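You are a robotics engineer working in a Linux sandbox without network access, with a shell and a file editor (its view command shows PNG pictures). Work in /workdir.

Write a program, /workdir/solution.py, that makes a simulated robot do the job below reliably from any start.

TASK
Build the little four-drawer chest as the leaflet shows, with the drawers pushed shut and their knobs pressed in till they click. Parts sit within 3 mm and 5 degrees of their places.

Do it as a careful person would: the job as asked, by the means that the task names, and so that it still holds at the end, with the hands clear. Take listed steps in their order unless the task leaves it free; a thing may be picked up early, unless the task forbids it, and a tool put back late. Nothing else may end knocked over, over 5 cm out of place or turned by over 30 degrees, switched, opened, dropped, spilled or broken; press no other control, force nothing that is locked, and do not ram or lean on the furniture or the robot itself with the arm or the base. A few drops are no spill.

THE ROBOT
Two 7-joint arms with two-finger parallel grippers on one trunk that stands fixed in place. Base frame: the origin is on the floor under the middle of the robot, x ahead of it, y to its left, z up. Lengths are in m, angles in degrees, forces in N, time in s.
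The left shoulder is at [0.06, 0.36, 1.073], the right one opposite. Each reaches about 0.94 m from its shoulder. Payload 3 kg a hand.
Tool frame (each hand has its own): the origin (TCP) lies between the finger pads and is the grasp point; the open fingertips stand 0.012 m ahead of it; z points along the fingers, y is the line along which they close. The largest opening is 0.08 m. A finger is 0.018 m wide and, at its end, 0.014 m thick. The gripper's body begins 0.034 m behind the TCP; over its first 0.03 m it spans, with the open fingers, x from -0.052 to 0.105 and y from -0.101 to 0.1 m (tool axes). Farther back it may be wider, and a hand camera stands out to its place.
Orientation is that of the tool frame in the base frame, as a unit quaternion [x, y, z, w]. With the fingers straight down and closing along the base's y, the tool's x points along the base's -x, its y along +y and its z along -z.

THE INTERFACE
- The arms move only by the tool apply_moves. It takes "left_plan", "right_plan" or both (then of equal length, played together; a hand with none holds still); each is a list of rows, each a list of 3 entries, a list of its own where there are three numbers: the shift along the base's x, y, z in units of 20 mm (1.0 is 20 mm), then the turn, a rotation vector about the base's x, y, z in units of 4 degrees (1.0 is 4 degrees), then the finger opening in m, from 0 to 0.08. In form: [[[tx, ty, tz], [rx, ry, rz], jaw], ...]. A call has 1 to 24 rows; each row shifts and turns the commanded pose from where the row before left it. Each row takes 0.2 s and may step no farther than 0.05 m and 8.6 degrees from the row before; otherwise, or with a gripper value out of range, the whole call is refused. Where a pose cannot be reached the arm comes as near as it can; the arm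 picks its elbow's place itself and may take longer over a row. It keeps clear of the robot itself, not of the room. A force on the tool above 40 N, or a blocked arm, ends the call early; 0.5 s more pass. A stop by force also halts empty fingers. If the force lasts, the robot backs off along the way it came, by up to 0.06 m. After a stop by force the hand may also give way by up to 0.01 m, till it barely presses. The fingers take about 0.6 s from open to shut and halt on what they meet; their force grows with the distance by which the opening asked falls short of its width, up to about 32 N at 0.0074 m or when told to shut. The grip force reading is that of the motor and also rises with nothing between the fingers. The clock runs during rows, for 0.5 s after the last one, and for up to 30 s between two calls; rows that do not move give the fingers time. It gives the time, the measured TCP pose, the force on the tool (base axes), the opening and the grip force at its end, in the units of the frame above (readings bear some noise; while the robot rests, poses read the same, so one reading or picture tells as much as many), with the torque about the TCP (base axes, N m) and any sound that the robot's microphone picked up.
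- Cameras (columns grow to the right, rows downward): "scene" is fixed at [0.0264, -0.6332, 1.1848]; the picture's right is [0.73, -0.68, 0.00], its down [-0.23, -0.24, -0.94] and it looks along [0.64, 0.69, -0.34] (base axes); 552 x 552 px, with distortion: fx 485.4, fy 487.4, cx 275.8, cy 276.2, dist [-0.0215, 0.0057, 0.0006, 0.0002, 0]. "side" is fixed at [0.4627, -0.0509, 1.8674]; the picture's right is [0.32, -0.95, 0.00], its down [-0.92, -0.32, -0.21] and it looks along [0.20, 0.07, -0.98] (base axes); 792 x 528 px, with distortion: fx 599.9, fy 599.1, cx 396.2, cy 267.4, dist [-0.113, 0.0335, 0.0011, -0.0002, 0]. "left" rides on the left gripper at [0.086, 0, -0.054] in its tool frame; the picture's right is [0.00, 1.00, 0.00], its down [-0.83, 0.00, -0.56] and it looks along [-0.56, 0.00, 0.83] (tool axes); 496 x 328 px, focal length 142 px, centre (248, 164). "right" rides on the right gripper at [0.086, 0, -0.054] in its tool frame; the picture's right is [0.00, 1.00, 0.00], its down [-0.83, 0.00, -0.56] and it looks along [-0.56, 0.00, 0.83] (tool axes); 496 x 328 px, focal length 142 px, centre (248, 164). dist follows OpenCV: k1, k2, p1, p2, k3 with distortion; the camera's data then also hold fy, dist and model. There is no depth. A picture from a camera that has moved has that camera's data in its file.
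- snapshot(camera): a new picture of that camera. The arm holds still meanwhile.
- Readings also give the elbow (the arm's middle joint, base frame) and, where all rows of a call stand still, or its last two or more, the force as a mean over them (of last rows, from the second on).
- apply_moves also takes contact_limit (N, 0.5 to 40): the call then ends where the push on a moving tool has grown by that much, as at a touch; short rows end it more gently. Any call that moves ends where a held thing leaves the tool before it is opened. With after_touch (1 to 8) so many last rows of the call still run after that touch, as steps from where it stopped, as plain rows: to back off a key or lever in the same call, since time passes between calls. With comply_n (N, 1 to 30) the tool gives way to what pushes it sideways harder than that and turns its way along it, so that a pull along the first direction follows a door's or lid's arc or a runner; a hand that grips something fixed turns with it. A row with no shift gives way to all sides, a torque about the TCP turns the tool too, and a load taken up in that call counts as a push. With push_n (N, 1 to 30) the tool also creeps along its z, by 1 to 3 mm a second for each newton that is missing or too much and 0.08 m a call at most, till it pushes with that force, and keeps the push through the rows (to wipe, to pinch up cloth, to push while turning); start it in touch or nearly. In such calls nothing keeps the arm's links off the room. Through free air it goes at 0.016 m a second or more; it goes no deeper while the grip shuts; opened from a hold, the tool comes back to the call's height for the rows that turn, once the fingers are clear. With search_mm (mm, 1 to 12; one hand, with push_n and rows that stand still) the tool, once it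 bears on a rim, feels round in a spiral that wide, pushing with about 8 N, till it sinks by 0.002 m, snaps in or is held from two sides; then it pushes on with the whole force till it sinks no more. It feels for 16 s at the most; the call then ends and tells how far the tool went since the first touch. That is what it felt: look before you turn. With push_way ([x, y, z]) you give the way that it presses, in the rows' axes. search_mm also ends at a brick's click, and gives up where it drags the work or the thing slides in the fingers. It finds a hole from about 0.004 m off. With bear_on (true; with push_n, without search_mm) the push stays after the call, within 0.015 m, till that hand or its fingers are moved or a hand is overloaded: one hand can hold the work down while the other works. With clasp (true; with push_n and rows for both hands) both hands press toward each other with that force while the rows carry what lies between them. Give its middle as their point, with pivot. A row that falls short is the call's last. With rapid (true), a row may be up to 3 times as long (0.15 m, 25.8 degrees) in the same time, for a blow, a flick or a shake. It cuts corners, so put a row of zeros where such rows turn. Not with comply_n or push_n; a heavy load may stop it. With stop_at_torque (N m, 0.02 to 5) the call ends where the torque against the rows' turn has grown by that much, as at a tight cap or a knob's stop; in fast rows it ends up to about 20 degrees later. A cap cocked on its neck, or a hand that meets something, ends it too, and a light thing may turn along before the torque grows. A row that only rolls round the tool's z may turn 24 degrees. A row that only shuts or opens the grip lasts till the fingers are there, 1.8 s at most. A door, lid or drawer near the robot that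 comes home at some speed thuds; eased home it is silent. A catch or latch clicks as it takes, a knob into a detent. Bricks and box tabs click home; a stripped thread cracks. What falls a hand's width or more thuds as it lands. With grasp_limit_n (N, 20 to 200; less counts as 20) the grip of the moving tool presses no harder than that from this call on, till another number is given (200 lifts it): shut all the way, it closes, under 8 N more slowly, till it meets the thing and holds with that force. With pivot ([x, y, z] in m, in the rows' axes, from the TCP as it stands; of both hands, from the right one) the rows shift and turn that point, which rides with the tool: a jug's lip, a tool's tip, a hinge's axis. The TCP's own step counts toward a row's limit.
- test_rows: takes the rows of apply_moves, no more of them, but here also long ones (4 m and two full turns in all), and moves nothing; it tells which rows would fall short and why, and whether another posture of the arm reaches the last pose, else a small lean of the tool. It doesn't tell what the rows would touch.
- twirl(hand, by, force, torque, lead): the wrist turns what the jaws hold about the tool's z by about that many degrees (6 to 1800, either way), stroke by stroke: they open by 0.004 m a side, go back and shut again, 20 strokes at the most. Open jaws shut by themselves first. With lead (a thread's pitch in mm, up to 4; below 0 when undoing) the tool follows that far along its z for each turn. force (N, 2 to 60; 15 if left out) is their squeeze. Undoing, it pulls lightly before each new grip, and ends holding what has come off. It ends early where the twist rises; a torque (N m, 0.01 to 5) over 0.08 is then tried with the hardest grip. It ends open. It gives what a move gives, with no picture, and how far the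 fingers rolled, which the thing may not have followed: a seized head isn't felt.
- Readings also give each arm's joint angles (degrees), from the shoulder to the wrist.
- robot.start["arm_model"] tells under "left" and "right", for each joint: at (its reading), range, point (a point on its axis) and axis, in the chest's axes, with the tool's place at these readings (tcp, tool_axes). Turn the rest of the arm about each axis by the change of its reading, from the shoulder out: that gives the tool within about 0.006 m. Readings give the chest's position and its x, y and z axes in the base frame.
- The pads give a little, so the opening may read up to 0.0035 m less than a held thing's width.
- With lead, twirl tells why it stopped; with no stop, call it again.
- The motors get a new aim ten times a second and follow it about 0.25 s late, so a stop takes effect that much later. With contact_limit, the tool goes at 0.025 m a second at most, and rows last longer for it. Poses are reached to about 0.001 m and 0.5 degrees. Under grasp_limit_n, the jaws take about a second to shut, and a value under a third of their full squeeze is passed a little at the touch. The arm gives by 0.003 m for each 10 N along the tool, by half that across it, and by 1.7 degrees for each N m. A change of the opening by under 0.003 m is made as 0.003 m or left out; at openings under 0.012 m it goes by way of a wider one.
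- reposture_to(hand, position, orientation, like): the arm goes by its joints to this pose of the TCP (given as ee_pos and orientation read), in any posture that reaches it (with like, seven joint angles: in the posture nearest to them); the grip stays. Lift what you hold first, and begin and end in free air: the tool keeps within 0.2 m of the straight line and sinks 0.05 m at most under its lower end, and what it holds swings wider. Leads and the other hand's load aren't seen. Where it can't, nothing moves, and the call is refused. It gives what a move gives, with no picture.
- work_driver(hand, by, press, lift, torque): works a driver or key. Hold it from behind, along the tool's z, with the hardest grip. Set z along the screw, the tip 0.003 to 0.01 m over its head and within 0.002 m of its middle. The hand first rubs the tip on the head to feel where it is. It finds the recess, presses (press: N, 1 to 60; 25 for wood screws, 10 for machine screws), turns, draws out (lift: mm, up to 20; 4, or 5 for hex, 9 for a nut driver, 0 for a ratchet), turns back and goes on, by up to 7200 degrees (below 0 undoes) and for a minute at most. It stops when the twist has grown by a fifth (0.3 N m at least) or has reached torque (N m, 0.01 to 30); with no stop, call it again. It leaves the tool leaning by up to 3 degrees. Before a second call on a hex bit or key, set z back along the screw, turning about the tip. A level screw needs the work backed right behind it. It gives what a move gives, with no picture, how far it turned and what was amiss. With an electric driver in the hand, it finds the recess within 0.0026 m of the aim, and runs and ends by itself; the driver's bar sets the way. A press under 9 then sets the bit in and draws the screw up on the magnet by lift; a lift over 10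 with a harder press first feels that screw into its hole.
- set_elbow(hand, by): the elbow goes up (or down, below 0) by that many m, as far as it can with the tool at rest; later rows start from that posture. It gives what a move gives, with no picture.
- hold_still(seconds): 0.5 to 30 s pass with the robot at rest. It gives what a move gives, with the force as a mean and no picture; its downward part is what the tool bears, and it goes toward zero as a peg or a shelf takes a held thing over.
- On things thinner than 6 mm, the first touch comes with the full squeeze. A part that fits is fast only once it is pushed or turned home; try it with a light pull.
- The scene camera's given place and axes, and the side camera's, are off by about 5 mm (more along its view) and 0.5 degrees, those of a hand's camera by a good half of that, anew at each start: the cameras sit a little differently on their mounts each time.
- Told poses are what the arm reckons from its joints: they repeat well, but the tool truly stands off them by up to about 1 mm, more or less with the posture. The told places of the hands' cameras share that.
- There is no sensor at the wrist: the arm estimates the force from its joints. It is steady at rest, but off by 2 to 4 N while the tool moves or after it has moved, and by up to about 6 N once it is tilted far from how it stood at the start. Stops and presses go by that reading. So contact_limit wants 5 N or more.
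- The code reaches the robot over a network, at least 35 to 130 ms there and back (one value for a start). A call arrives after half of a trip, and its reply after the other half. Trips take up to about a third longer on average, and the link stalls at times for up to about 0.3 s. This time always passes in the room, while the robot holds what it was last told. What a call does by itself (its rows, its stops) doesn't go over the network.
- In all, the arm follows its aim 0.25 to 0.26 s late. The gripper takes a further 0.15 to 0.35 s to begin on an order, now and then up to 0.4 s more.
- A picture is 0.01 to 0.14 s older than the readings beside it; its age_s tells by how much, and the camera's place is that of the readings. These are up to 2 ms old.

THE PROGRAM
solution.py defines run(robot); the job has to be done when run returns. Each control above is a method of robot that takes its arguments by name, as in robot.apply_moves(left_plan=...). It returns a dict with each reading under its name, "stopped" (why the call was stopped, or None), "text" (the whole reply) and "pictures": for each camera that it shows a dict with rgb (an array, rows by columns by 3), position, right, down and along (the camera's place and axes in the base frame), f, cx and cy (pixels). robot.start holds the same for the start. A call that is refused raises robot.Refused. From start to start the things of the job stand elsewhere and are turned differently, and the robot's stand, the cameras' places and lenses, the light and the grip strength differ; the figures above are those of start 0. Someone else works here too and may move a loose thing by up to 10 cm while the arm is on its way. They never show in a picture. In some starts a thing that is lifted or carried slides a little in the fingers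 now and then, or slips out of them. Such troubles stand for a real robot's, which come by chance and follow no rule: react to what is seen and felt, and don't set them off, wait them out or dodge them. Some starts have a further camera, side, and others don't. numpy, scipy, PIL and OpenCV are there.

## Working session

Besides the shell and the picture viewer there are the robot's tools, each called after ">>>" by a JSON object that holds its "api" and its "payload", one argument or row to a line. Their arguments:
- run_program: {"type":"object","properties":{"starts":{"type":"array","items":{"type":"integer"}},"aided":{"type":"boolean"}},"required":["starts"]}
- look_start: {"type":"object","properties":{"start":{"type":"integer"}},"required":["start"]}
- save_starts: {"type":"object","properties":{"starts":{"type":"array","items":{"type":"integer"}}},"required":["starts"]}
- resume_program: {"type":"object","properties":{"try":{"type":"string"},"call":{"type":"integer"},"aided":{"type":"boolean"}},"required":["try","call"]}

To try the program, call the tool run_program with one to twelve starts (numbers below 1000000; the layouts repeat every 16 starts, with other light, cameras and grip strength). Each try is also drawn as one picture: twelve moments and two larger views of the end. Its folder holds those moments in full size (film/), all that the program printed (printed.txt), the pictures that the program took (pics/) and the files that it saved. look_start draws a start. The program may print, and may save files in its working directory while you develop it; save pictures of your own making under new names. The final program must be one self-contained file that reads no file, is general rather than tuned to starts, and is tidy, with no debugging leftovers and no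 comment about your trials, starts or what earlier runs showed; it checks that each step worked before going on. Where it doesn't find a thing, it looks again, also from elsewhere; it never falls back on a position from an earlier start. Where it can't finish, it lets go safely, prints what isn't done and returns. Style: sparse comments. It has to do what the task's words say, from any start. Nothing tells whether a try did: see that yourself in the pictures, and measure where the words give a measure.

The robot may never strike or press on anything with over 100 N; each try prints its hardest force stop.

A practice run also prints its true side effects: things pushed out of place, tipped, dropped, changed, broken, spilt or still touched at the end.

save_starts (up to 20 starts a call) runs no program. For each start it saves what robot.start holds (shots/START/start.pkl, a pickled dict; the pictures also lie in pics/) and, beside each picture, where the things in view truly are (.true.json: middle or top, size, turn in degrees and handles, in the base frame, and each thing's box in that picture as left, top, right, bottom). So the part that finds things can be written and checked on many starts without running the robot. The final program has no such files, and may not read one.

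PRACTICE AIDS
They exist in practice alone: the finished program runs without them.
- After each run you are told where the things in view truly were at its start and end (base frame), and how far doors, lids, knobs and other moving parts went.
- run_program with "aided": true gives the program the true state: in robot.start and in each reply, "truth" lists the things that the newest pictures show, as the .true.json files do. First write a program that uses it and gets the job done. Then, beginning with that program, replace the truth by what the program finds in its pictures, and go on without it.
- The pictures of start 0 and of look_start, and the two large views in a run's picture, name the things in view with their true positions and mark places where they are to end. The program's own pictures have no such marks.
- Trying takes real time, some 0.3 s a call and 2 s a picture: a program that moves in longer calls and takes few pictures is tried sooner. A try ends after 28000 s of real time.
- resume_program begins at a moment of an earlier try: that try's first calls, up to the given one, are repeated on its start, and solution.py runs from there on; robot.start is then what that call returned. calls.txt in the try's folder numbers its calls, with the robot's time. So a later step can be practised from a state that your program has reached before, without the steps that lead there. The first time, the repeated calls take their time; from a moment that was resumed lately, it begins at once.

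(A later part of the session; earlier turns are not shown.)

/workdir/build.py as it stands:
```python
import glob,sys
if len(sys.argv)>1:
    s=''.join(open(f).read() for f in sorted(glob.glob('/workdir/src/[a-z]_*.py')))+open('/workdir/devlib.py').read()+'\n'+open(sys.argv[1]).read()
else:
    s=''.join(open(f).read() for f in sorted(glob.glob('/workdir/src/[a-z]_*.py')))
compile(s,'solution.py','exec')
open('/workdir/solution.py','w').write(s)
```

```bash
cd /workdir; cat src/d_vision.py src/d_visionb.py; cat x0.py
```

```text
# ---------------------------------------------------------------- vision

MOUNT = frame((0.086, 0, -0.054), np.array([[0, 1, 0], [-0.8269, 0, -0.5624], [-0.5624, 0, 0.8269]]).T)
BODY_ROW = 268
FINGER_LINES = [((10.6, 2, 7.9), (10.6, 13, 7.9)), ((10.6, 8, -3.7), (10.6, 8, 5.9)),
                ((10.6, 13.1, -3.7), (10.6, 13.4, 5.9)), ((10.8, 16.6, -9.7), (11.7, 23.5, -22.2)),
                ((7.6, 8, -5.7), (-5.4, 8, -5.7)), ((-8.4, 3, -5.7), (-8.4, 8, -5.7))]


class Thing:
    """A part and its pose: in the base frame, or in the tool frame of the hand that holds it."""

    def __init__(self, name, shape, pose=None, hand=None):
        self.name, self.shape, self.pose, self.hand = name, shape, pose, hand
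        self.match, self.count = 0.0, 0


class Eye:
    """A hand's camera; its mount is refined from what it sees."""

    def __init__(self, hand):
        self.hand, self.pose = hand, MOUNT.copy()


class View:
    def __init__(self, picture, eye, jaw, other_tool=None):
        self.eye, self.jaw = eye, jaw
        self.rgb = np.asarray(picture["rgb"], np.float32)
        self.rgb = self.rgb * (100 / max(self.rgb[:BODY_ROW].mean(), 20)) ** 0.5
        axes = np.array([picture[k] for k in ("right", "down", "along")]).T
        self.tool = frame(picture["position"], Rotation.from_matrix(axes).as_matrix()) @ inv(MOUNT)
        self.tools = {hand: self.tool if hand == eye.hand else other_tool for hand in HANDS}
        self.f, self.centre = picture["f"], np.array([picture["cx"], picture["cy"]]) - 0.5
        j = jaw / 2 / MM
        finger = [(-10.5, 10.5, j, j + 16, -12, 13), (-12, 12, j + 2, j + 29, -60, -9)]
        self.fingers = np.array(finger + [(a, b, -d, -c, e, f) for a, b, c, d, e, f in finger]).reshape(-1, 3, 2) * MM

    @property
    def camera(self):
        return self.tool @ self.eye.pose

    def edge_map(self):
        return cv2.GaussianBlur(edge_map(self.rgb), (0, 0), 0.7)

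    def parent(self, thing):
        return self.tools[thing.hand] if thing.hand else np.eye(4)

    def placed(self, thing):
        return self.parent(thing) @ thing.pose

    def project(self, points):
        c = move(inv(self.camera), points)
        return c[..., :2] / np.maximum(c[..., 2:], 1e-3) * self.f + self.centre

    def onto_level(self, pixels, z):
        pixels = np.atleast_2d(pixels)
        rays = np.c_[(pixels - self.centre) / self.f, np.ones(len(pixels))] @ self.camera[:3, :3].T
        origin = self.camera[:3, 3]
        return origin + rays * (z - origin[2]) / np.minimum(rays[:, 2:], -1e-3)

    def sees(self, points, things=(), border=4):
        u, v = self.project(points).T
        seen = (u > border) & (u < self.rgb.shape[1] - 1 - border) & (v > border) & (v < BODY_ROW)
        origin = self.camera[:3, 3]
        seen[seen] = ~boxes_hide(self.fingers, self.eye.pose[:3, 3], move(inv(self.tool), points[seen]))
        for thing in things:
            if thing.pose is None or not seen.any():
                continue
            back = inv(self.placed(thing))
            eye, local = move(back, origin), move(back, points[seen])
            bounds = np.c_[thing.shape.low, thing.shape.high][None]
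            hidden = boxes_hide(bounds, eye, local)
            if hidden.any():
                hidden[hidden] = thing.shape.hides(eye, local[hidden])
                seen[seen] = ~hidden
        return seen

    def sample(self, pixels, image=None):
        pixels = pixels.astype(np.float32)
        return cv2.remap(self.rgb if image is None else image, pixels[..., 0], pixels[..., 1], cv2.INTER_CUBIC,
                         borderMode=cv2.BORDER_REPLICATE)

    def edges(self, thing, scene=(), crowd=2.0):
        """The visible edge samples of a thing: own points, pixels, pixel normals, line numbers and axes (3: none)."""
        T = self.placed(thing)
        points, tangents, outward, line = thing.shape.outline(move(inv(T), self.camera[:3, 3]))
        keep = self.sees(move(T, points + 1e-4 * outward), [thing] + [s for s in scene if s is not thing])
        points, tangents, line = points[keep], tangents[keep], line[keep]
        pixels = self.project(move(T, points))
        step = self.project(move(T, points + MM * tangents)) - pixels
        normals = unit(step)[:, ::-1] * [1, -1]
        keep = np.linalg.norm(step, axis=1) > 0.1
        if crowd and len(pixels) > 1:
            i, j = cKDTree(pixels).query_pairs(crowd + 1.5, output_type="ndarray").T
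            gap = np.abs(((pixels[i] - pixels[j]) * normals[i]).sum(1))
            clash = (line[i] != line[j]) & (gap < crowd) & (np.abs((normals[i] * normals[j]).sum(1)) > 0.9)
            keep[i[clash]] = keep[j[clash]] = False
        way = np.where(np.abs(tangents).max(1) > 0.999, np.abs(tangents).argmax(1), 3)
        return points[keep], pixels[keep], normals[keep], line[keep], way[keep]

    def find_edges(self, pixels, normals, line, reach):
        """For each sample, the offset along its normal to the likeliest picture edge, and that edge's strength."""
        offsets = np.arange(-np.ceil(reach) - 1.5, np.ceil(reach) + 1.6, 0.5)
        grid = pixels[:, None] + offsets[None, :, None] * normals[:, None]
        along = normals[:, None, ::-1] * [1, -1]
        profile = sum(self.sample(grid + s * along) for s in (-1, 0, 1)) / 3
        slope = (profile[:, 2:] - profile[:, :-2]) / (0.5 + profile.mean((1, 2), keepdims=True) / 200)
        total, count = slope.copy(), np.ones(len(slope))
        for k in (1, 2):
            same = (line[k:] == line[:-k]) & (np.linalg.norm(pixels[k:] - pixels[:-k], axis=1) < 7)
            for here, there in ((slice(k, None), slice(None, -k)), (slice(None, -k), slice(k, None))):
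                total[here] += slope[there] * same[:, None, None]
                count[here] += same
        size = np.linalg.norm(total, axis=2) / count[:, None]
        before, peak, after = size[:, :-2], size[:, 1:-1], size[:, 2:]
        offsets = offsets[2:-2]
        merit = np.where((peak > before) & (peak >= after), peak ** 0.7 * np.exp(-(offsets / reach) ** 2), 0)
        rows, best = np.arange(len(size)), merit.argmax(1)
        a, b, c = before[rows, best], peak[rows, best], after[rows, best]
        offset = offsets[best] + np.clip(0.25 * (c - a) / np.maximum(2 * b - a - c, 1e-6), -0.25, 0.25)
        return offset, np.where(merit[rows, best] > 0, b, 0)


def edge_map(image):
    """Edges as vectors: their length is the strength, up to 1, their angle twice that of the gradient."""
    soft = cv2.GaussianBlur(image, (0, 0), 0.6)
    gx, gy = (cv2.Sobel(soft, -1, dx, 1 - dx, scale=1 / 8) for dx in (1, 0))
    size = np.sqrt((gx * gx + gy * gy).sum(2)) + 1e-6
    scale = size * (size + 7 + soft.mean(2) / 14)
    return np.dstack([(gx * gx - gy * gy).sum(2), 2 * (gx * gy).sum(2)]) / scale[..., None]


def doubled(normals):
    return np.c_[normals[:, 0] ** 2 - normals[:, 1] ** 2, 2 * normals[:, 0] * normals[:, 1]]


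def sigmas(x, y, z, rx, ry, rz, axes=np.eye(3)):
    """How unsure a pose is, in mm and degrees along and about the axes; as a matrix that makes steps of unit noise."""
    return linalg.block_diag(axes, axes) * np.maximum(np.r_[np.array([x, y, z]) * MM, np.radians([rx, ry, rz])], 1e-6)


def hinged(spread, T):
    """The spread of a pose T that turns about its parent's origin instead of its own."""
    return np.vstack([spread[:3] + np.cross(spread[3:].T, T[:3, 3]).T, spread[3:]])


ON_BENCH = sigmas(20, 20, 0, 0, 0, 10)


def fit(views, free, scene=(), reaches=(3, 2, 1.2)):
    """Refines the poses of the things and eyes in free ({item: sigmas of its first guess}) from the views' edges."""
    items = list(free)
    things = [t for t in items if isinstance(t, Thing)]
    scene = list(dict.fromkeys(things + list(scene)))
    first = [item.pose.copy() for item in items]
    prior = linalg.block_diag(*(np.linalg.inv(free[item]).T @ np.linalg.inv(free[item]) for item in items))
    for reach in reaches:
        found = []
        for view, thing in itertools.product(views, things):
            points, pixels, normals, line, way = view.edges(thing, scene)
            if len(points):
                offset, strength = view.find_edges(pixels, normals, line, reach)
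                spacing = np.linalg.norm(np.gradient(pixels, axis=0), axis=1) if len(pixels) > 1 else 1
                weight = np.clip((strength - 3) / 15, 0, 1) * np.clip(spacing / 3, 0.1, 1)
                weight /= 1 + 0.13 * np.bincount(line, weight)[line]  # the samples of a line share part of their error
                target, worth = pixels + offset[:, None] * normals, np.bincount(line)[line] ** -0.5
                found.append((view, thing, points, target, normals, weight, strength, way, worth))
        for scale in (reach * 0.6, reach * 0.4, reach * 0.3):
            H = prior.copy()
            g = prior @ np.concatenate([between(T, item.pose) for T, item in zip(first, items)])
            for view, thing, points, target, normals, weight, *_ in found:
                error, blocks = edge_errors(view, thing, points, target, normals)
                J = np.hstack([blocks.get(item, np.zeros((len(error), 6))) for item in items])
                w = weight / (1 + (error / scale) ** 2) ** 2 / 0.7 ** 2
                H += J.T @ (J * w[:, None])
                g += J.T @ (w * error)
            for item, step in zip(items, np.linalg.solve(H, -g).reshape(-1, 6)):
                item.pose = nudged(item.pose, step)
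    for thing in things:
        grade(thing, [f for f in found if f[1] is thing])


def grade(thing, found):
    """Sets a thing's match: the share of its edges that show, with most weight on the way they show least in."""
    thing.match, thing.count = 0.0, sum(len(f[2]) for f in found)
    if found:
        hits = np.concatenate([(np.abs(edge_errors(*f[:5])[0]) < 0.7) & (f[6] > 6) for f in found])
        ways, worth = (np.concatenate([f[i] for f in found]) for i in (7, 8))
        shown, whole = np.bincount(ways, hits * worth), np.bincount(ways, worth)
        telling = whole > 0.08 * whole.sum()
        thing.match = float(2 * shown.sum() / whole.sum() + (shown[telling] / whole[telling]).min()) / 3


def edge_errors(view, thing, points, target, normals):
    T, camera = view.placed(thing), view.camera
    world = move(T, points)
    c = move(inv(camera), world)
    ray = c[:, :2] / c[:, 2:]
    error = ((ray * view.f + view.centre - target) * normals).sum(1)
    slope = (np.c_[normals, -(normals * ray).sum(1)] * view.f / c[:, 2:]) @ camera[:3, :3].T
    R, Q = view.parent(thing)[:3, :3], view.tool[:3, :3]
    return error, {thing: np.c_[slope @ R, np.cross(world - T[:3, 3], slope) @ R],
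                   view.eye: -np.c_[slope @ Q, np.cross(world - camera[:3, 3], slope) @ Q]}


def guesses(views, thing, spread, scene=(), count=3, tries=3000):
    """The few distinct poses within spread of the thing's own whose edges fall best on those of the views."""
    steps = np.random.default_rng(0).uniform(-1, 1, (tries, 6)) @ spread.T
    steps[0] = 0
    turns, score = Rotation.from_rotvec(steps[:, 3:]).as_matrix() @ thing.pose[:3, :3], np.zeros(tries)
    for view in views:
        points, _, normals, line, _ = view.edges(thing, scene, crowd=0)
        if len(points):
            worth = np.cumsum(np.bincount(line)[line] ** -0.5)
            some = np.searchsorted(worth, np.linspace(0, worth[-1], 150))
            placed = points[some] @ turns.transpose(0, 2, 1) + (thing.pose[:3, 3] + steps[:, :3])[:, None]
            found = view.sample(view.project(move(view.parent(thing), placed)), view.edge_map)
            score += (found * doubled(normals[some])).sum((1, 2)) * worth[-1]
    size, best = thing.shape.radius, []
    while len(best) < count and score.max() > -np.inf:
        best.append(steps[score.argmax()])
        score[np.linalg.norm((steps - best[-1]) * [1, 1, 1, size, size, size], axis=1) < 3 * MM] = -np.inf
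    return [nudged(thing.pose, step) for step in best]


def best_fit(views, thing, poses, spread, scene=()):
    """Fits the thing from each of the poses and keeps the outcome that matches best."""
    outcomes = []
    for thing.pose in poses:
        fit(views, {thing: spread}, scene)
        outcomes.append((thing.match, thing.count, thing.pose))
    thing.match, thing.count, thing.pose = max(outcomes, key=lambda o: o[0] * o[1] / (o[1] + 10))
    return thing.match


def locate(views, thing, spread, scene=(), count=3):
    return best_fit(views, thing, guesses(views, thing, spread, scene, count), spread / 2, scene)


def refine(view, thing, near, spreads, scene):
    """Fits the thing where it is thought to be; a pose within one of the spreads has to match clearly better."""
    before = thing.pose
    outcomes = [(best_fit([view], thing, [before], near, scene), 0, thing.pose)]
    for spread in spreads:
        if max(match for match, *_ in outcomes) < 0.85:
            thing.pose = before
            starts = guesses([view], thing, spread, scene)
            outcomes.append((best_fit([view], thing, starts, near, scene), 0.05 + 0.05 * len(outcomes), thing.pose))
    thing.match, _, thing.pose = max(outcomes, key=lambda o: o[0] - o[1])
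    return thing.match


def calibrate_on_fingers(view):
    """Sets the camera's place on its hand from where the fingertips show in the picture."""
    wires = [np.add(line, (0, view.jaw / 2 / MM, 0)) * (1, side, 1) for line in FINGER_LINES for side in (-1, 1)]
    fingers, bare = Thing("fingers", Shape(wires=wires), np.eye(4), view.eye.hand), copy.copy(view)
    bare.fingers = view.fingers[:0]
    starts = guesses([bare], fingers, sigmas(9, 9, 9, 0, 0, 0), tries=8000)
    if best_fit([bare], fingers, starts, sigmas(3, 3, 3, 0, 0, 0)) > 0.4:
        view.eye.pose = inv(fingers.pose) @ view.eye.pose
    return fingers.match


# ---------------------------------------------------------------- searching the bench

class Chart:
    """Views laid onto level planes over a stretch (x0, x1, y0, y1) of a frame."""

    def __init__(self, views, origin, stretch, cell=2 * MM, scene=()):
        self.views, self.origin, self.cell, self.scene = views, origin, cell, scene
        self.corner = np.array([stretch[0], stretch[2]])
        self.size = (int((stretch[1] - stretch[0]) / cell) // 4 * 4, int((stretch[3] - stretch[2]) / cell) // 4 * 4)
        self.layers = {}

    def points(self, cells, z):
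        cells = np.reshape(cells, (-1, 2))
        return move(self.origin, np.c_[self.corner + cells * self.cell, np.full(len(cells), z)])

    def laid(self, view, z, image=None):
        """The view's picture on the plane, and per cell a weight that grows with its sharpness."""
        c = move(inv(view.camera), self.points([(0, 1), (1, 0), (0, 0)], z))
        lens = np.array([[view.f, 0, view.centre[0]], [0, view.f, view.centre[1]], [0, 0, 1]])
        picture = cv2.warpPerspective(view.rgb if image is None else image, lens @ (c - [c[2], c[2], 0 * c[2]]).T,
                                      self.size[::-1], flags=cv2.INTER_LINEAR | cv2.WARP_INVERSE_MAP)
        coarse = np.mgrid[1.5:self.size[0]:4, 1.5:self.size[1]:4].transpose(1, 2, 0)
        points = self.points(coarse, z)
        ray = view.camera[:3, 3] - points
        weight = view.sees(points, self.scene, 8) * (np.maximum(ray[:, 2], 0) / (ray ** 2).sum(1)) ** 3
        return picture, cv2.resize(weight.reshape(coarse.shape[:2]).astype(np.float32), self.size[::-1])

    def blend(self, z, feature, floor=10.0):
        total = count = 0
        for view in self.views:
            picture, weight = self.laid(view, z)
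            total, count = total + feature(picture) * weight[..., None], count + weight[..., None]
        return total / (count + floor)

    def spectrum(self, z):
        level = int(round(z / (2 * MM)))
        if level not in self.layers:
            edges = cv2.GaussianBlur(self.blend(level * 2 * MM, edge_map), (0, 0), 0.7)
            self.layers[level] = fft.fft2(-edges[..., 0] + 1j * edges[..., 1], self.padded)
        return self.layers[level]

    @property
    def padded(self):
        return tuple(fft.next_fast_len(n + 60) for n in self.size)

    def scan(self, shape, rest, yaws, count):
        """The best places (score, pose) for a shape that lies as rest tells, by its upper edges."""
        eye = move(inv(rest), UP * 10)
        points, tangents, outward, _ = shape.outline(eye)
        keep = ~shape.hides(eye, points + 2e-4 * outward) & (np.abs(tangents @ rest[2, :3]) < 0.5)
        keep &= outward @ rest[2, :3] > -0.1
        points, normals = move(rest, points[keep]), tangents[keep] @ rest[:2, :3].T
        bins = np.round((points[:, 2] - points[:, 2].max()) / (7 * MM))
        groups = [bins == b for b in np.unique(bins) if (bins == b).mean() > 0.12]
        spots, angles = points[:, 0] + 1j * points[:, 1], -(normals[:, 0] + 1j * normals[:, 1]) ** 2
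        best, best_yaw = np.full(self.size, -1.0), np.zeros(self.size)
        for yaw in yaws:
            spin, product = np.exp(1j * np.radians(yaw)), 0
            for group in groups:
                cells, stamp = spots[group] * spin / self.cell, np.zeros(self.padded, np.complex64)
                np.add.at(stamp, (np.round(cells.real).astype(int), np.round(cells.imag).astype(int)),
                          angles[group] * spin ** 2)
                product = product + self.spectrum(np.median(points[group, 2])) * fft.fft2(stamp).conj()
            score = fft.ifft2(product).real[:self.size[0], :self.size[1]] / sum(g.sum() for g in groups)
            best_yaw[score > best] = yaw
            best = np.maximum(best, score)
        return [(best[i, j], frame(self.points((i, j), 0)[0], self.origin[:3, :3]) @ turn("z", best_yaw[i, j]) @ rest)
                for i, j in peaks(best, 9, count)]


def peaks(score, width, count):
    cells = np.argwhere((score == ndimage.maximum_filter(score, width)) & (score > 0))
    return cells[np.argsort(-score[tuple(cells.T)])[:count]]


def greenness(rgb):
    r, g, b = np.log(cv2.GaussianBlur(rgb, (0, 0), 0.8) + 5).transpose(2, 0, 1)
    signs = [(2 * g - r - b - 0.1) / 0.12, (g - r + 0.04) / 0.06, (g - b) / 0.04, (g - 3.6) / 0.3]
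    return np.clip(np.min(signs, 0), 0, 1)[..., None]


def paleness(rgb):
    r, _, b = np.log(cv2.GaussianBlur(rgb, (0, 0), 1) + 15).transpose(2, 0, 1)
    disc = cv2.getStructuringElement(cv2.MORPH_ELLIPSE, (9, 9))
    warmer, lighter = (cv2.morphologyEx(x, cv2.MORPH_TOPHAT, disc) for x in (r - b, r))
    return (np.clip(warmer + 0.25 * lighter, 0, 0.25) * np.clip((0.75 - r + b) / 0.2, 0, 1))[..., None]


def glint(rgb):
    red = np.log(cv2.GaussianBlur(rgb[..., 0], (0, 0), 0.7) + 15)
    disc = cv2.getStructuringElement(cv2.MORPH_ELLIPSE, (7, 7))
    return np.clip(cv2.morphologyEx(red, cv2.MORPH_TOPHAT, disc), 0, 0.7)[..., None]


def brassiness(rgb):
    r, g, b = np.log(cv2.GaussianBlur(rgb, (0, 0), 1) + 15).transpose(2, 0, 1)
    return (np.clip(2 * g - r - b - 0.05, 0, 0.25) * np.clip((r - g) / 0.04, 0, 1))[..., None]


def find_mat(views, z):
    """The frame at the middle of the mat's front edge, x pointing into the bench; None if no mat shows."""
    chart = Chart(views, np.eye(4), (-0.1, 1.3, -1.1, 1.1), 5 * MM)
    green = ndimage.binary_opening(chart.blend(z, greenness, 0.3)[..., 0] > 0.5)
    labels, _ = ndimage.label(ndimage.binary_dilation(green, iterations=5))
    sizes = np.bincount(labels[green], minlength=1)
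    if sizes.max() * chart.cell ** 2 < 0.01:
        return None
    points = chart.points(np.argwhere(green & (labels == sizes.argmax())), z)
    bearing, options = np.degrees(np.arctan2(*points.mean(0)[1::-1])), []
    for yaw in bearing + np.arange(-40, 40.1, 0.5):
        x, y, _ = move(turn("z", -yaw), points).T
        front = np.percentile(x, 0.3)
        middle = np.percentile(y, [1, 99]).mean()
        options.append((np.exp((front - np.maximum(x, front)) / 0.02).sum(), turn("z", yaw) @ frame((front, middle, z))))
    return max(options, key=lambda o: o[0])[1]


def bench_height(views, mat):
    """The level at which the views agree best on the mat's outline."""
    chart = Chart(views, mat, (-0.2, 0.5, -0.4, 0.4), 4 * MM)
    outlines = [greenness(view.rgb)[..., 0] for view in views]
    levels, scores = np.arange(-0.15, 0.15, 4 * MM), []
    for z in levels:
        laid = [chart.laid(view, z, outline) for view, outline in zip(views, outlines)]
        maps = np.array([(g - cv2.GaussianBlur(g, (0, 0), 2)) * (w > 1) for g, w in laid])
        scores.append((maps.sum(0) ** 2).sum() / ((maps ** 2).sum() + 1e-6))
    return mat[2, 3] + levels[np.argmax(scores)]
import time, traceback
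def note(x):
    with open('trace.txt','a') as f: f.write('# %s\n'%x)
_attempt=Job.attempt
def _att(self,step,*a):
    note('# '+step.__name__)
    _attempt(self,step,*a)
    print('%s%.0f'%(step.__name__[4:7],self.arms[0].state['time_s']),end=' ')
Job.attempt=_att
_T=Trouble.__init__
def _t(self,m,*a):
    _T(self,m,*a); note('TROUBLE '+m); job=_JOB[0]; W=job.world
    e=dict(msg=m,state={k:v for k,v in job.arms[0].state.items() if k!='pictures'},bench=W.bench.pose,leaflet=(W.leaflet.shape.boxes,W.leaflet.pose),rack=W.rack.pose,board=W.board.pose,
           parts=[(p.pose,p.hand,p.fitted,p.seat) for p in W.parts],station=job.station,steadying=job.steadying and job.steadying.hand,eyes=[a.eye.pose for a in job.arms],jaws=[a.jaw for a in job.arms],nviews=_N[0])
    with open('troubles.pkl','ab') as f: pickle.dump(e,f)
_JOB=[None]; _J=Job.__init__
def _j(self,r): _J(self,r); _JOB[0]=self
Job.__init__=_j
Trouble.__init__=_t
def _event(job,kind,view,thing,before):
    W=job.world
    e=dict(kind=kind,n=view.n,i=W.parts.index(thing),before=before,after=thing.pose,match=thing.match,eye=view.eye.pose,rack=W.rack.pose,board=W.board.pose,
           parts=[(p.pose,p.hand,p.fitted,p.seat) for p in W.parts],truth=view.truth,t=job.arms[0].state['time_s'])
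    with open('events.pkl','ab') as f: pickle.dump(e,f)
def _err(view,thing):
    if not view.truth: return ''
    c=move(view.placed(thing),(PLINTH if thing.name=='plinth' else thing.shape).middle)
    d=min((np.array(t['centre'])-c for t in view.truth if 'centre' in t and (thing.name.split()[0] in t['name'])),key=np.linalg.norm,default=np.ones(3))
    return ' TRUE%s'%np.round(d*1e3,1)
_sight=Seer.sight
def _s(self,view,thing,*a,**k):
    b=thing.pose
    try: d=_sight(self,view,thing,*a,**k)
    finally:
        note('sight v%d %s m%.2f %s%s'%(view.n,thing.name,thing.match,show(thing.pose),_err(view,thing))); _event(self,'sight',view,thing,b)
    return d
Seer.sight=_s
_sh=Seer.sight_held
def _s2(self,view,part):
    b=part.pose; _sh(self,view,part); arm=self.arms[HANDS.index(part.hand)]
    note('held v%d %s m%.2f off %s%s'%(view.n,part.name,part.match,show(arm.grip_used.pose@part.pose),_err(view,part))); _event(self,'held',view,part,b)
Seer.sight_held=_s2
_V2=View.__init__; _N=[0]; _TRUTH=[None]
def _num(self,*a,**k):
    _V2(self,*a,**k); self.n=_N[0]; _N[0]+=1; self.truth=_TRUTH[0]
View.__init__=_num
_cf=Arm.can_follow
def _c(self,*poses):
    chain=(self.aim,)+poses; rows=[self.row(between(A,B)) for A,B in zip(chain,poses)]
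    try: text=self.robot.test_rows(**{self.hand+'_plan':rows})['text']
    except self.robot.Refused as e: note('refused %s'%e); return False
    if 'fall short' in text: note('test %s n%d %s'%(self.hand[0],len(rows),text[:110].replace('\n',' ')))
    return 'fall short' not in text
Arm.can_follow=_c
_ro=Mover.route
def _r(self,arm,B,*a):
    w=_ro(self,arm,B,*a)
    if w is None: note('noroute %s %s'%(arm.hand[0],show(B)))
    return w
Mover.route=_r
_run=run
def run(robot):
    class Spy:
        def __getattr__(s,k): return getattr(robot,k)
        def snapshot(s,**k):
            r=robot.snapshot(**k); _TRUTH[0]=r.get('truth'); return r
    try: _run(Spy())
    except Exception: print(traceback.format_exc()[-900:])
```

```bash
cd /workdir; python3 build.py x0.py && cp -r src src_043
```

```text
(no output)
```

>>> {"api": "run_program", "payload": {
  "starts": [49,58,34,43],
  "aided": true
}}

```text
start 49: the program ran to its end; ended at 675 s after 553 calls; force stops 0; side effects: none; picture: runs/043_start49/film.png
truly, at the start (base frame, m): chest plinth middle [0.624, -0.445, 0.751], turned 118.0 degrees; left side panel middle [0.82, -0.095, 0.801], turned -140.0 degrees; right side panel middle [0.725, -0.175, 0.801], turned -140.0 degrees; middle panel middle [0.77, -0.133, 0.801], turned -140.0 degrees; back panel middle [0.673, -0.234, 0.797], turned -50.0 degrees; dowel middle [0.725, -0.261, 0.764], turned -18.0 degrees; dowel middle [0.468, -0.349, 0.755], turned 77.0 degrees; chest top middle [0.88, -0.256, 0.768], turned -140.0 degrees; small drawer middle [0.538, -0.567, 0.771], turned -135.0 degrees; small drawer middle [0.487, -0.619, 0.771], turned -135.0 degrees; small drawer middle [0.435, -0.67, 0.771], turned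 -135.0 degrees; small drawer middle [0.384, -0.722, 0.771], turned -135.0 degrees; drawer knob middle [0.45, -0.478, 0.758], turned -135.0 degrees; drawer knob middle [0.398, -0.529, 0.758], turned -135.0 degrees; drawer knob middle [0.347, -0.581, 0.758], turned -135.0 degrees; drawer knob middle [0.295, -0.633, 0.758], turned -135.0 degrees
truly, at the end (base frame, m): chest plinth middle [0.545, -0.358, 0.751], turned -116.0 degrees; left side panel middle [0.576, -0.302, 0.806], turned -116.0 degrees; right side panel middle [0.52, -0.417, 0.806], turned -116.0 degrees; middle panel middle [0.542, -0.357, 0.806], turned -116.0 degrees; back panel middle [0.588, -0.379, 0.81], turned -116.0 degrees; dowel middle [0.575, -0.298, 0.859], turned 139.0 degrees; dowel middle [0.516, -0.419, 0.859], turned -129.0 degrees; chest top middle [0.545, -0.358, 0.877], turned -116.0 degrees; small drawer middle [0.486, -0.621, 0.771], turned -135.0 degrees; small drawer middle [0.558, -0.328, 0.784], turned -116.0 degrees; small drawer middle [0.435, -0.67, 0.771], turned -135.0 degrees; small drawer middle [0.384, -0.722, 0.771], turned -135.0 degrees; drawer knob middle [0.45, -0.478, 0.758], turned -135.0 degrees; drawer knob middle [0.398, -0.529, 0.758], turned -135.0 degrees; drawer knob middle [0.347, -0.581, 0.758], turned -135.0 degrees; drawer knob middle [0.295, -0.633, 0.758], turned -135.0 degrees
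_be9 ey56 g_p136 pan170 pan198 pan250 pan277 dow333 dow391 top427 dra483 490 trouble: no way to take a drawer
trouble: no way to take a drawer
trouble: no way to take a drawer
trouble: no way to take a drawer
Not finished: no way to take a drawer - not fitted: drawer, drawer, drawer, knob, knob, knob, knob

start 58: the program ran to its end; ended at 1036 s after 811 calls; force stops 0; side effects: none; picture: runs/043_start58/film.png
truly, at the start (base frame, m): chest plinth middle [0.716, 0.089, 0.751], turned -8.0 degrees; left side panel middle [0.638, 0.462, 0.801], turned -90.0 degrees; right side panel middle [0.638, 0.338, 0.801], turned -90.0 degrees; middle panel middle [0.635, 0.4, 0.801], turned -90.0 degrees; back panel middle [0.65, 0.26, 0.797], turned 0.0 degrees; dowel middle [0.628, 0.207, 0.755], turned 138.0 degrees; dowel middle [0.733, 0.267, 0.764], turned 92.0 degrees; chest top middle [0.823, 0.345, 0.768], turned -179.0 degrees; small drawer middle [0.782, -0.071, 0.771], turned -90.0 degrees; small drawer middle [0.782, -0.144, 0.771], turned -90.0 degrees; small drawer middle [0.782, -0.217, 0.771], turned -90.0 degrees; small drawer middle [0.782, -0.29, 0.771], turned -90.0 degrees; drawer knob middle [0.656, -0.07, 0.758], turned -90.0 degrees; drawer knob middle [0.656, -0.143, 0.758], turned -90.0 degrees; drawer knob middle [0.656, -0.216, 0.758], turned -90.0 degrees; drawer knob middle [0.656, -0.289, 0.758], turned -90.0 degrees
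truly, at the end (base frame, m): chest plinth middle [0.688, 0.122, 0.751], turned -92.0 degrees; left side panel middle [0.693, 0.186, 0.806], turned -92.0 degrees; right side panel middle [0.689, 0.058, 0.806], turned -92.0 degrees; middle panel middle [0.684, 0.122, 0.806], turned -92.0 degrees; back panel middle [0.735, 0.121, 0.81], turned -92.0 degrees; dowel middle [0.689, 0.189, 0.859], turned 144.0 degrees; chest top middle [0.687, 0.122, 0.877], turned 88.0 degrees; small drawer middle [0.687, 0.156, 0.835], turned -92.0 degrees; small drawer middle [0.686, 0.156, 0.784], turned -92.0 degrees; small drawer middle [0.684, 0.088, 0.784], turned -92.0 degrees; small drawer middle [0.684, 0.088, 0.835], turned -92.0 degrees; drawer knob middle [0.634, 0.157, 0.784], turned -92.0 degrees; drawer knob middle [0.632, 0.09, 0.784], turned -92.0 degrees; drawer knob middle [0.634, 0.158, 0.835], turned -92.0 degrees; drawer knob middle [0.632, 0.09, 0.835], turned -92.0 degrees
_be16 ey70 g_p142 trouble: the left side panel does not go into its seat
pan282 trouble: the right side panel is not where it was
pan331 pan366 pan407 dow458 dow508 top536 dra588 596 trouble: the drawer is not where it was
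dra696 704 dra738 746 dra786 794 kno872 kno900 kno979 kno1018

start 34: the program ran to its end; ended at 923 s after 708 calls; force stops 0; side effects: none; picture: runs/043_start34/film.png
truly, at the start (base frame, m): chest plinth middle [0.829, 0.03, 0.751], turned 175.0 degrees; left side panel middle [0.638, 0.412, 0.801], turned -90.0 degrees; right side panel middle [0.638, 0.288, 0.801], turned -90.0 degrees; middle panel middle [0.635, 0.35, 0.801], turned -90.0 degrees; back panel middle [0.65, 0.21, 0.797], turned 0.0 degrees; dowel middle [0.656, 0.157, 0.755], turned 144.0 degrees; dowel middle [0.676, 0.13, 0.755], turned 128.0 degrees; chest top middle [0.815, 0.331, 0.768], turned 74.0 degrees; small drawer middle [0.782, -0.121, 0.771], turned -90.0 degrees; small drawer middle [0.782, -0.194, 0.771], turned -90.0 degrees; small drawer middle [0.782, -0.267, 0.771], turned -90.0 degrees; small drawer middle [0.782, -0.34, 0.771], turned -90.0 degrees; drawer knob middle [0.656, -0.12, 0.758], turned -90.0 degrees; drawer knob middle [0.656, -0.193, 0.758], turned -90.0 degrees; drawer knob middle [0.656, -0.266, 0.758], turned -90.0 degrees; drawer knob middle [0.656, -0.339, 0.758], turned -90.0 degrees
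truly, at the end (base frame, m): chest plinth middle [0.68, 0.064, 0.751], turned -91.0 degrees; left side panel middle [0.684, 0.129, 0.806], turned -91.0 degrees; right side panel middle [0.681, 0.0, 0.806], turned -91.0 degrees; middle panel middle [0.677, 0.064, 0.806], turned -91.0 degrees; back panel middle [0.727, 0.063, 0.81], turned -91.0 degrees; dowel middle [0.678, -0.003, 0.859], turned -34.0 degrees; dowel middle [0.681, 0.132, 0.859], turned -57.0 degrees; chest top middle [0.679, 0.064, 0.877], turned 89.0 degrees; small drawer middle [0.677, 0.031, 0.835], turned -91.0 degrees; small drawer middle [0.678, 0.098, 0.784], turned -91.0 degrees; small drawer middle [0.677, 0.03, 0.784], turned -91.0 degrees; small drawer middle [0.679, 0.098, 0.835], turned -91.0 degrees; drawer knob middle [0.626, 0.099, 0.784], turned -91.0 degrees; drawer knob middle [0.624, 0.031, 0.784], turned -91.0 degrees; drawer knob middle [0.624, 0.032, 0.835], turned -91.0 degrees; drawer knob middle [0.626, 0.1, 0.835], turned -91.0 degrees
_be15 ey67 g_p192 pan224 pan274 pan306 pan336 dow380 dow436 top473 dra522 531 dra566 573 dra611 619 dra728 736 kno764 kno790 kno818 kno905

start 43: the program ran to its end; ended at 415 s after 384 calls; force stops 0; side effects: none; picture: runs/043_start43/film.png
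truly, at the start (base frame, m): chest plinth middle [0.853, 0.009, 0.751], turned 9.0 degrees; left side panel middle [0.673, 0.409, 0.801], turned -88.0 degrees; right side panel middle [0.678, 0.285, 0.801], turned -88.0 degrees; middle panel middle [0.673, 0.347, 0.801], turned -88.0 degrees; back panel middle [0.693, 0.207, 0.797], turned 2.0 degrees; dowel middle [0.721, 0.098, 0.755], turned 50.0 degrees; dowel middle [0.648, 0.226, 0.764], turned 96.0 degrees; chest top middle [0.851, 0.328, 0.768], turned 109.0 degrees; small drawer middle [0.832, -0.121, 0.771], turned -90.0 degrees; small drawer middle [0.832, -0.194, 0.771], turned -90.0 degrees; small drawer middle [0.832, -0.267, 0.771], turned -90.0 degrees; small drawer middle [0.832, -0.34, 0.771], turned -90.0 degrees; drawer knob middle [0.706, -0.12, 0.758], turned -90.0 degrees; drawer knob middle [0.706, -0.193, 0.758], turned -90.0 degrees; drawer knob middle [0.706, -0.266, 0.758], turned -90.0 degrees; drawer knob middle [0.706, -0.339, 0.758], turned -90.0 degrees
truly, at the end (base frame, m): chest plinth middle [0.728, 0.068, 0.751], turned -88.0 degrees; left side panel middle [0.729, 0.132, 0.806], turned -88.0 degrees; right side panel middle [0.734, 0.004, 0.806], turned -88.0 degrees; middle panel middle [0.724, 0.068, 0.806], turned -88.0 degrees; back panel middle [0.776, 0.069, 0.81], turned -88.0 degrees; dowel middle [0.726, 0.135, 0.859], turned -125.0 degrees; dowel middle [0.648, 0.226, 0.764], turned 96.0 degrees; chest top middle [0.851, 0.328, 0.768], turned 109.0 degrees; small drawer middle [0.832, -0.121, 0.771], turned -90.0 degrees; small drawer middle [0.832, -0.194, 0.771], turned -90.0 degrees; small drawer middle [0.832, -0.267, 0.771], turned -90.0 degrees; small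 drawer middle [0.832, -0.34, 0.771], turned -90.0 degrees; drawer knob middle [0.706, -0.12, 0.758], turned -90.0 degrees; drawer knob middle [0.706, -0.193, 0.758], turned -90.0 degrees; drawer knob middle [0.706, -0.266, 0.758], turned -90.0 degrees; drawer knob middle [0.706, -0.339, 0.758], turned -90.0 degrees
_be15 ey64 g_p142 pan176 pan204 pan234 pan262 dow314 trouble: the fingers met something on their way to the dowel
trouble: the fingers met something on their way to the dowel
trouble: the fingers met something on their way to the dowel
trouble: the fingers met something on their way to the dowel
Not finished: the fingers met something on their way to the dowel - not fitted: dowel, top, drawer, drawer, drawer, drawer, knob, knob, knob, knob
```

```bash
cd /workdir; grep -c leant runs/043*/trace.txt; grep -n "TROUBLE" runs/043*/trace.txt; cat tv.py
```

```text
runs/043_start34/trace.txt:0
runs/043_start43/trace.txt:0
runs/043_start49/trace.txt:0
runs/043_start58/trace.txt:0
runs/043_start43/trace.txt:216:# TROUBLE the fingers met something on their way to the dowel
runs/043_start43/trace.txt:229:# TROUBLE the fingers met something on their way to the dowel
runs/043_start43/trace.txt:243:# TROUBLE the fingers met something on their way to the dowel
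runs/043_start43/trace.txt:257:# TROUBLE the fingers met something on their way to the dowel
runs/043_start49/trace.txt:366:# TROUBLE no way to take a drawer
runs/043_start49/trace.txt:381:# TROUBLE no way to take a drawer
runs/043_start49/trace.txt:400:# TROUBLE no way to take a drawer
runs/043_start49/trace.txt:422:# TROUBLE no way to take a drawer
runs/043_start58/trace.txt:105:# TROUBLE the left side panel does not go into its seat
runs/043_start58/trace.txt:180:# TROUBLE the right side panel is not where it was
runs/043_start58/trace.txt:409:# TROUBLE the drawer is not where it was
"""compact trace: tv.py run t0 t1 [all]"""
import sys,re,glob
d=sorted(glob.glob('runs/%s*'%sys.argv[1]))[0]; t0,t1=float(sys.argv[2]),float(sys.argv[3]); t=0; full=len(sys.argv)>4
L=open(d+'/trace.txt').read().split('\n'); 
def sq(l):
    l=re.sub(r'\s+',' ',l).replace('[ ','[').replace(' ]',']').replace("'",'').replace('apply ','').replace('contact_limit','cl')
    l=re.sub(r', push_way: \[.*?\]','',l); l=re.sub(r'stopped in row (\d+) \(\w+ hand\): the force on the tool changed.*',r'TOUCH\1',l)
    l=re.sub(r'(\d)\.([ \]])',r'\1\2',l).replace('w0.0','w').replace('r[0 0 ','r[').replace('r[-0 0 ','r[').replace(' side panel','').replace(' panel','')
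    l=re.sub(r'the \w+ tool went since the first touch: ','went',l).replace('push_n','p').replace('search_mm','S').replace('r[0 -0 ','r[').replace('r[-0 -0 ','r[').replace(' TRUE',' T').replace('# sight','#S').replace('# held','#H')
    return l[:150]
for i,l in enumerate(L):
    if not l: continue
    l,_,q=l.partition(' @')
    if sys.argv[-1]=='q': l=re.sub(r' F\[.*','',l)+' '+q.replace(', ',' ')
    l=re.sub(r'(\| )?hardest press of base[^|]*(\| )?','',l)
    if l[0]!='#': t=float(l.split()[0])
    if t0<=t<=t1:
        nxt=L[i+1] if i+1<len(L) else ''
        plain=l[0]!='#' and '{' not in l and re.search(r'w0\.\d+ *$',l)
        if full or not plain or '{' in nxt: print(sq(l))
```

```bash
cd /workdir; python3 tv.py 043_start43 312 345 | cut -c1-200
```

```text
312.0 l n5 {p: 12} [727.2 133.2 885.7] r[-179.7 -0.4 2.2] F[-0.7 1.1 11.9] w000 
#S v54 plinth m0.90 [728.3 67.2 738.9] r[-87.9] T[-0.3 0.8 1.1]
# # fit_dowel
#S v55 dowel m0.98 [648.3 221.6 747.9] r[-0] T[-0.3 4.4 1.1]
#S v56 dowel m0.85 [648.5 221.9 747.9] r[-0] T[-0.5 4.1 1.1]
327.8 l n1 [647.8 224.8 794] r[179.9 0.1 90] F[0.6 -0.5 -0.4] w240 
329.0 l n4 {cl: 6} [648.8 224.7 789.2] r[179.8 0.2 90] F[0.2 0 0.4] w240 TOUCH4
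# TROUBLE the fingers met something on their way to the dowel
#S v61 dowel m0.96 [648.8 224.9 747.9] r[0] T[-0.8 1.1 1.1]
#S v62 dowel m0.89 [648.3 225 747.9] r[0] T[-0.3 1 1.1]
# test l n2 left hand would fall short: row 2 (row 2: joint 7 at its end (1 is at the shoulder); short by 0.0 m and 22.0 d
```

```bash
cd /workdir; sed -n 204,262p runs/043_start43/trace.txt | sed 's/ @.*//' | cut -c1-230; ls runs/043_start43 runs/043_start43/pics | head -30
```

```text
312.0 l apply n5 {'push_n': 12, 'push_way': [-0.0, -0.0, -1.0]} [727.2 133.2 885.7] r[-179.7   -0.4    2.2] F[-0.7  1.1 11.9] w0.0000 
313.8 l apply n6  [726.7 134.3 927.2] r[-179.4    0.1    2.2] F[ 0.7 -0.2 -1.8] w0.0000 
# sight v54 plinth m0.90 [728.3  67.2 738.9] r[  0.   -0.  -87.9] TRUE[-0.3  0.8  1.1]
# # fit_dowel
318.8 l apply n20  [648.1 225.5 823.5] r[179.8  -0.2  90.2] F[ 1.1 -0.4  1.5] w0.0240 
# sight v55 dowel m0.98 [648.3 221.6 747.9] r[ 0.  0. -0.] TRUE[-0.3  4.4  1.1]
320.4 l apply n5  [647.9 221.5 799.5] r[179.9  -0.2  90.2] F[ 1.  -0.1  1.4] w0.0240 
# sight v56 dowel m0.85 [648.5 221.9 747.9] r[ 0.  0. -0.] TRUE[-0.5  4.1  1.1]
323.7 l apply n13  [648.2 222.1 800.1] r[179.8   0.2 170.2] F[ 0.3  0.7 -0.8] w0.0240 
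327.0 l apply n13  [648.6 221.7 799.8] r[179.9   0.1  89.8] F[ 1.5  0.5 -0.6] w0.0240 
327.8 l apply n1  [647.8 224.8 794. ] r[179.9   0.1  90. ] F[ 0.6 -0.5 -0.4] w0.0240 
329.0 l apply n4 {'contact_limit': 6} [648.8 224.7 789.2] r[179.8   0.2  90. ] F[0.2 0.  0.4] w0.0240 stopped in row 4 (left hand): the force on the tool changed by as much as was asked; the commanded pose now lies on the row's li
# TROUBLE the fingers met something on their way to the dowel
332.4 l apply n13  [647.6 225.  899.1] r[179.8   9.8 120.3] F[0.8 1.  0.8] w0.0795 
335.7 l apply n13  [647.9 224.7 898.6] r[-179.8    9.9  179.9] F[ 2.1 -1.2  0.1] w0.0795 
338.9 l apply n12  [648.  224.6 898.6] r[-179.8   10.  -119.9] F[ 0.4  0.2 -0.7] w0.0795 
343.2 l apply n13  [648.2 225.4 824. ] r[-180.    -0.2  -90.1] F[0.7 0.2 1.4] w0.0241 
# sight v61 dowel m0.96 [648.8 224.9 747.9] r[0. 0. 0.] TRUE[-0.8  1.1  1.1]
344.8 l apply n5  [648.9 225.  799.4] r[-180.    -0.2  -90.1] F[ 0.8 -1.2  0.8] w0.0241 
# sight v62 dowel m0.89 [648.3 225.  747.9] r[0. 0. 0.] TRUE[-0.3  1.   1.1]
# test l n2 left hand would fall short: row 2 (row 2: joint 7 at its end (1 is at the shoulder); short by 0.0 m and 22.0 d
347.6 l apply n10  [648.8 224.9 830.1] r[-179.7    0.2 -134.9] F[1.5 0.1 0.9] w0.0241 
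350.3 l apply n10  [648.6 224.3 799.6] r[179.8   0.  -89.9] F[2.2 1.5 1.1] w0.0241 
351.0 l apply n1  [648.  224.9 793.9] r[179.8   0.  -89.9] F[2.  1.1 1.7] w0.0241 
352.3 l apply n4 {'contact_limit': 6} [648.  224.8 789. ] r[179.8   0.  -89.9] F[2.3 1.1 0.4] w0.0241 stopped in row 4 (left hand): the force on the tool changed by as much as was asked; the commanded pose now lies on the row's li
# TROUBLE the fingers met something on their way to the dowel
357.9 l apply n24  [648.4 225.3 898.9] r[-178.4    9.4  134.6] F[1.8 1.1 0.5] w0.0800 
359.2 l apply n4  [648.3 225.  899. ] r[-179.8    9.9  119.8] F[0.4 1.  1.5] w0.0800 
362.6 l apply n13  [648.4 225.3 898.7] r[-179.9    9.8  179.8] F[ 0.6 -0.4 -0.4] w0.0800 
365.8 l apply n12  [648.6 225.4 898.2] r[-179.9   10.  -120.1] F[ 2.5  0.3 -0.5] w0.0800 
370.0 l apply n13  [648.4 224.9 823.8] r[179.8  -0.2 -90.1] F[0.6 0.6 0.3] w0.0240 
# sight v67 dowel m0.96 [648.7 225.1 747.9] r[-0. -0.  0.] TRUE[-0.7  0.9  1.1]
371.6 l apply n5  [649.  225.4 799.5] r[179.8  -0.2 -90.1] F[0.  0.2 0.6] w0.0240 
# sight v68 dowel m0.94 [648.3 225.4 748. ] r[-0. -0.  0.] TRUE[-0.3  0.6  1. ]
# test l n2 left hand would fall short: row 2 (row 2: joint 7 at its end (1 is at the shoulder); short by 0.0 m and 22.0 d
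374.3 l apply n10  [649.2 225.2 829.7] r[-179.9   -0.  -135. ] F[ 1.8  0.8 -0.9] w0.0240 
377.0 l apply n10  [649.  225.1 800.9] r[-179.8   -0.3  -90.3] F[1.1 0.5 0.2] w0.0240 
377.8 l apply n1  [648.7 225.3 793.5] r[-179.8   -0.3  -90.3] F[ 0.5 -0.9  1.2] w0.0240 
378.9 l apply n4 {'contact_limit': 6} [648.7 225.4 789. ] r[-179.8   -0.3  -90.3] F[ 0.8 -0.7  1.4] w0.0240 stopped in row 3 (left hand): the force on the tool changed by as much as was asked; the commanded pose now lies on the ro
# TROUBLE the fingers met something on their way to the dowel
384.5 l apply n24  [648.2 225.1 899. ] r[-178.9    9.9  135.1] F[ 0.9  0.9 -0.3] w0.0800 
385.9 l apply n4  [648.7 224.8 898.6] r[-180.    10.6  120.4] F[ 0.6 -0.8  0.6] w0.0800 
389.0 l apply n12  [648.  224.9 898.9] r[-180.    10.2 -179.9] F[-0.1 -0.7 -0.3] w0.0800 
392.2 l apply n12  [647.8 225.1 899. ] r[ 179.9   10.  -119.9] F[ 1.9  1.5 -0.7] w0.0800 
396.5 l apply n13  [648.5 225.4 823.8] r[179.7   0.2 -90.2] F[0.8 0.8 0.9] w0.0238 
# sight v73 dowel m0.96 [648.6 225.2 747.9] r[ 0. -0. -0.] TRUE[-0.6  0.8  1.1]
398.1 l apply n5  [648.4 225.6 800.2] r[-180.     0.2  -89.8] F[1.7 0.3 0.8] w0.0238 
# sight v74 dowel m0.80 [648.5 225.1 747.9] r[ 0. -0. -0.] TRUE[-0.5  0.9  1.1]
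# test l n2 left hand would fall short: row 2 (row 2: joint 7 at its end (1 is at the shoulder); short by 0.0 m and 22.0 d
400.9 l apply n10  [648.4 225.  830.1] r[179.9  -0.  -45.2] F[ 0.7  0.3 -1.1] w0.0238 
403.6 l apply n10  [648.4 225.3 800.4] r[179.9   0.1 -89.8] F[1.4 0.1 1.5] w0.0238 
404.4 l apply n1  [648.6 223.3 793.5] r[179.9   0.1 -89.8] F[0.2 0.4 2. ] w0.0238 
405.6 l apply n4 {'contact_limit': 6} [648.9 222.8 789. ] r[179.8   0.  -89.8] F[0.9 0.2 0.7] w0.0238 stopped in row 4 (left hand): the force on the tool changed by as much as was asked; the commanded pose now lies on the row's li
# TROUBLE the fingers met something on their way to the dowel
407.0 l set_e n0 {'hand': 'left', 'by': 0.25} [647.8 223.3 789.1] r[179.9   0.1 -89.8] F[ 1.6  0.5 -0.3] w0.0238 left hand out of reach, approached as far as the arm can: row 1
412.4 l apply n24  [ 480.7  361.2 1088.3] r[-179.4    0.3 -166.4] F[ 2.9 -0.4  0. ] w0.0238 
413.8 l apply n4  [ 409.   361.3 1088.9] r[-179.7    0.  -180. ] F[ 1.3 -0.5 -0.5] w0.0238 
414.5 l apply n1  [ 410.3  359.6 1088.8] r[ 179.9    0.2 -179.9] F[ 0.9  0.4 -0.7] w0.0238 
runs/043_start43:
calls.txt
events.pkl
film
film.png
pics
printed.txt
solution.py
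trace.txt
troubles.pkl
views.pkl

runs/043_start43/pics:
000_left.json
000_left.png
000_right.json
000_right.png
000_scene.json
000_scene.png
000_side.json
000_side.png
008_right.json
008_right.png
016_left.json
016_left.png
024_left.json
024_left.png
030_left.json
030_left.png
037_left.json
```

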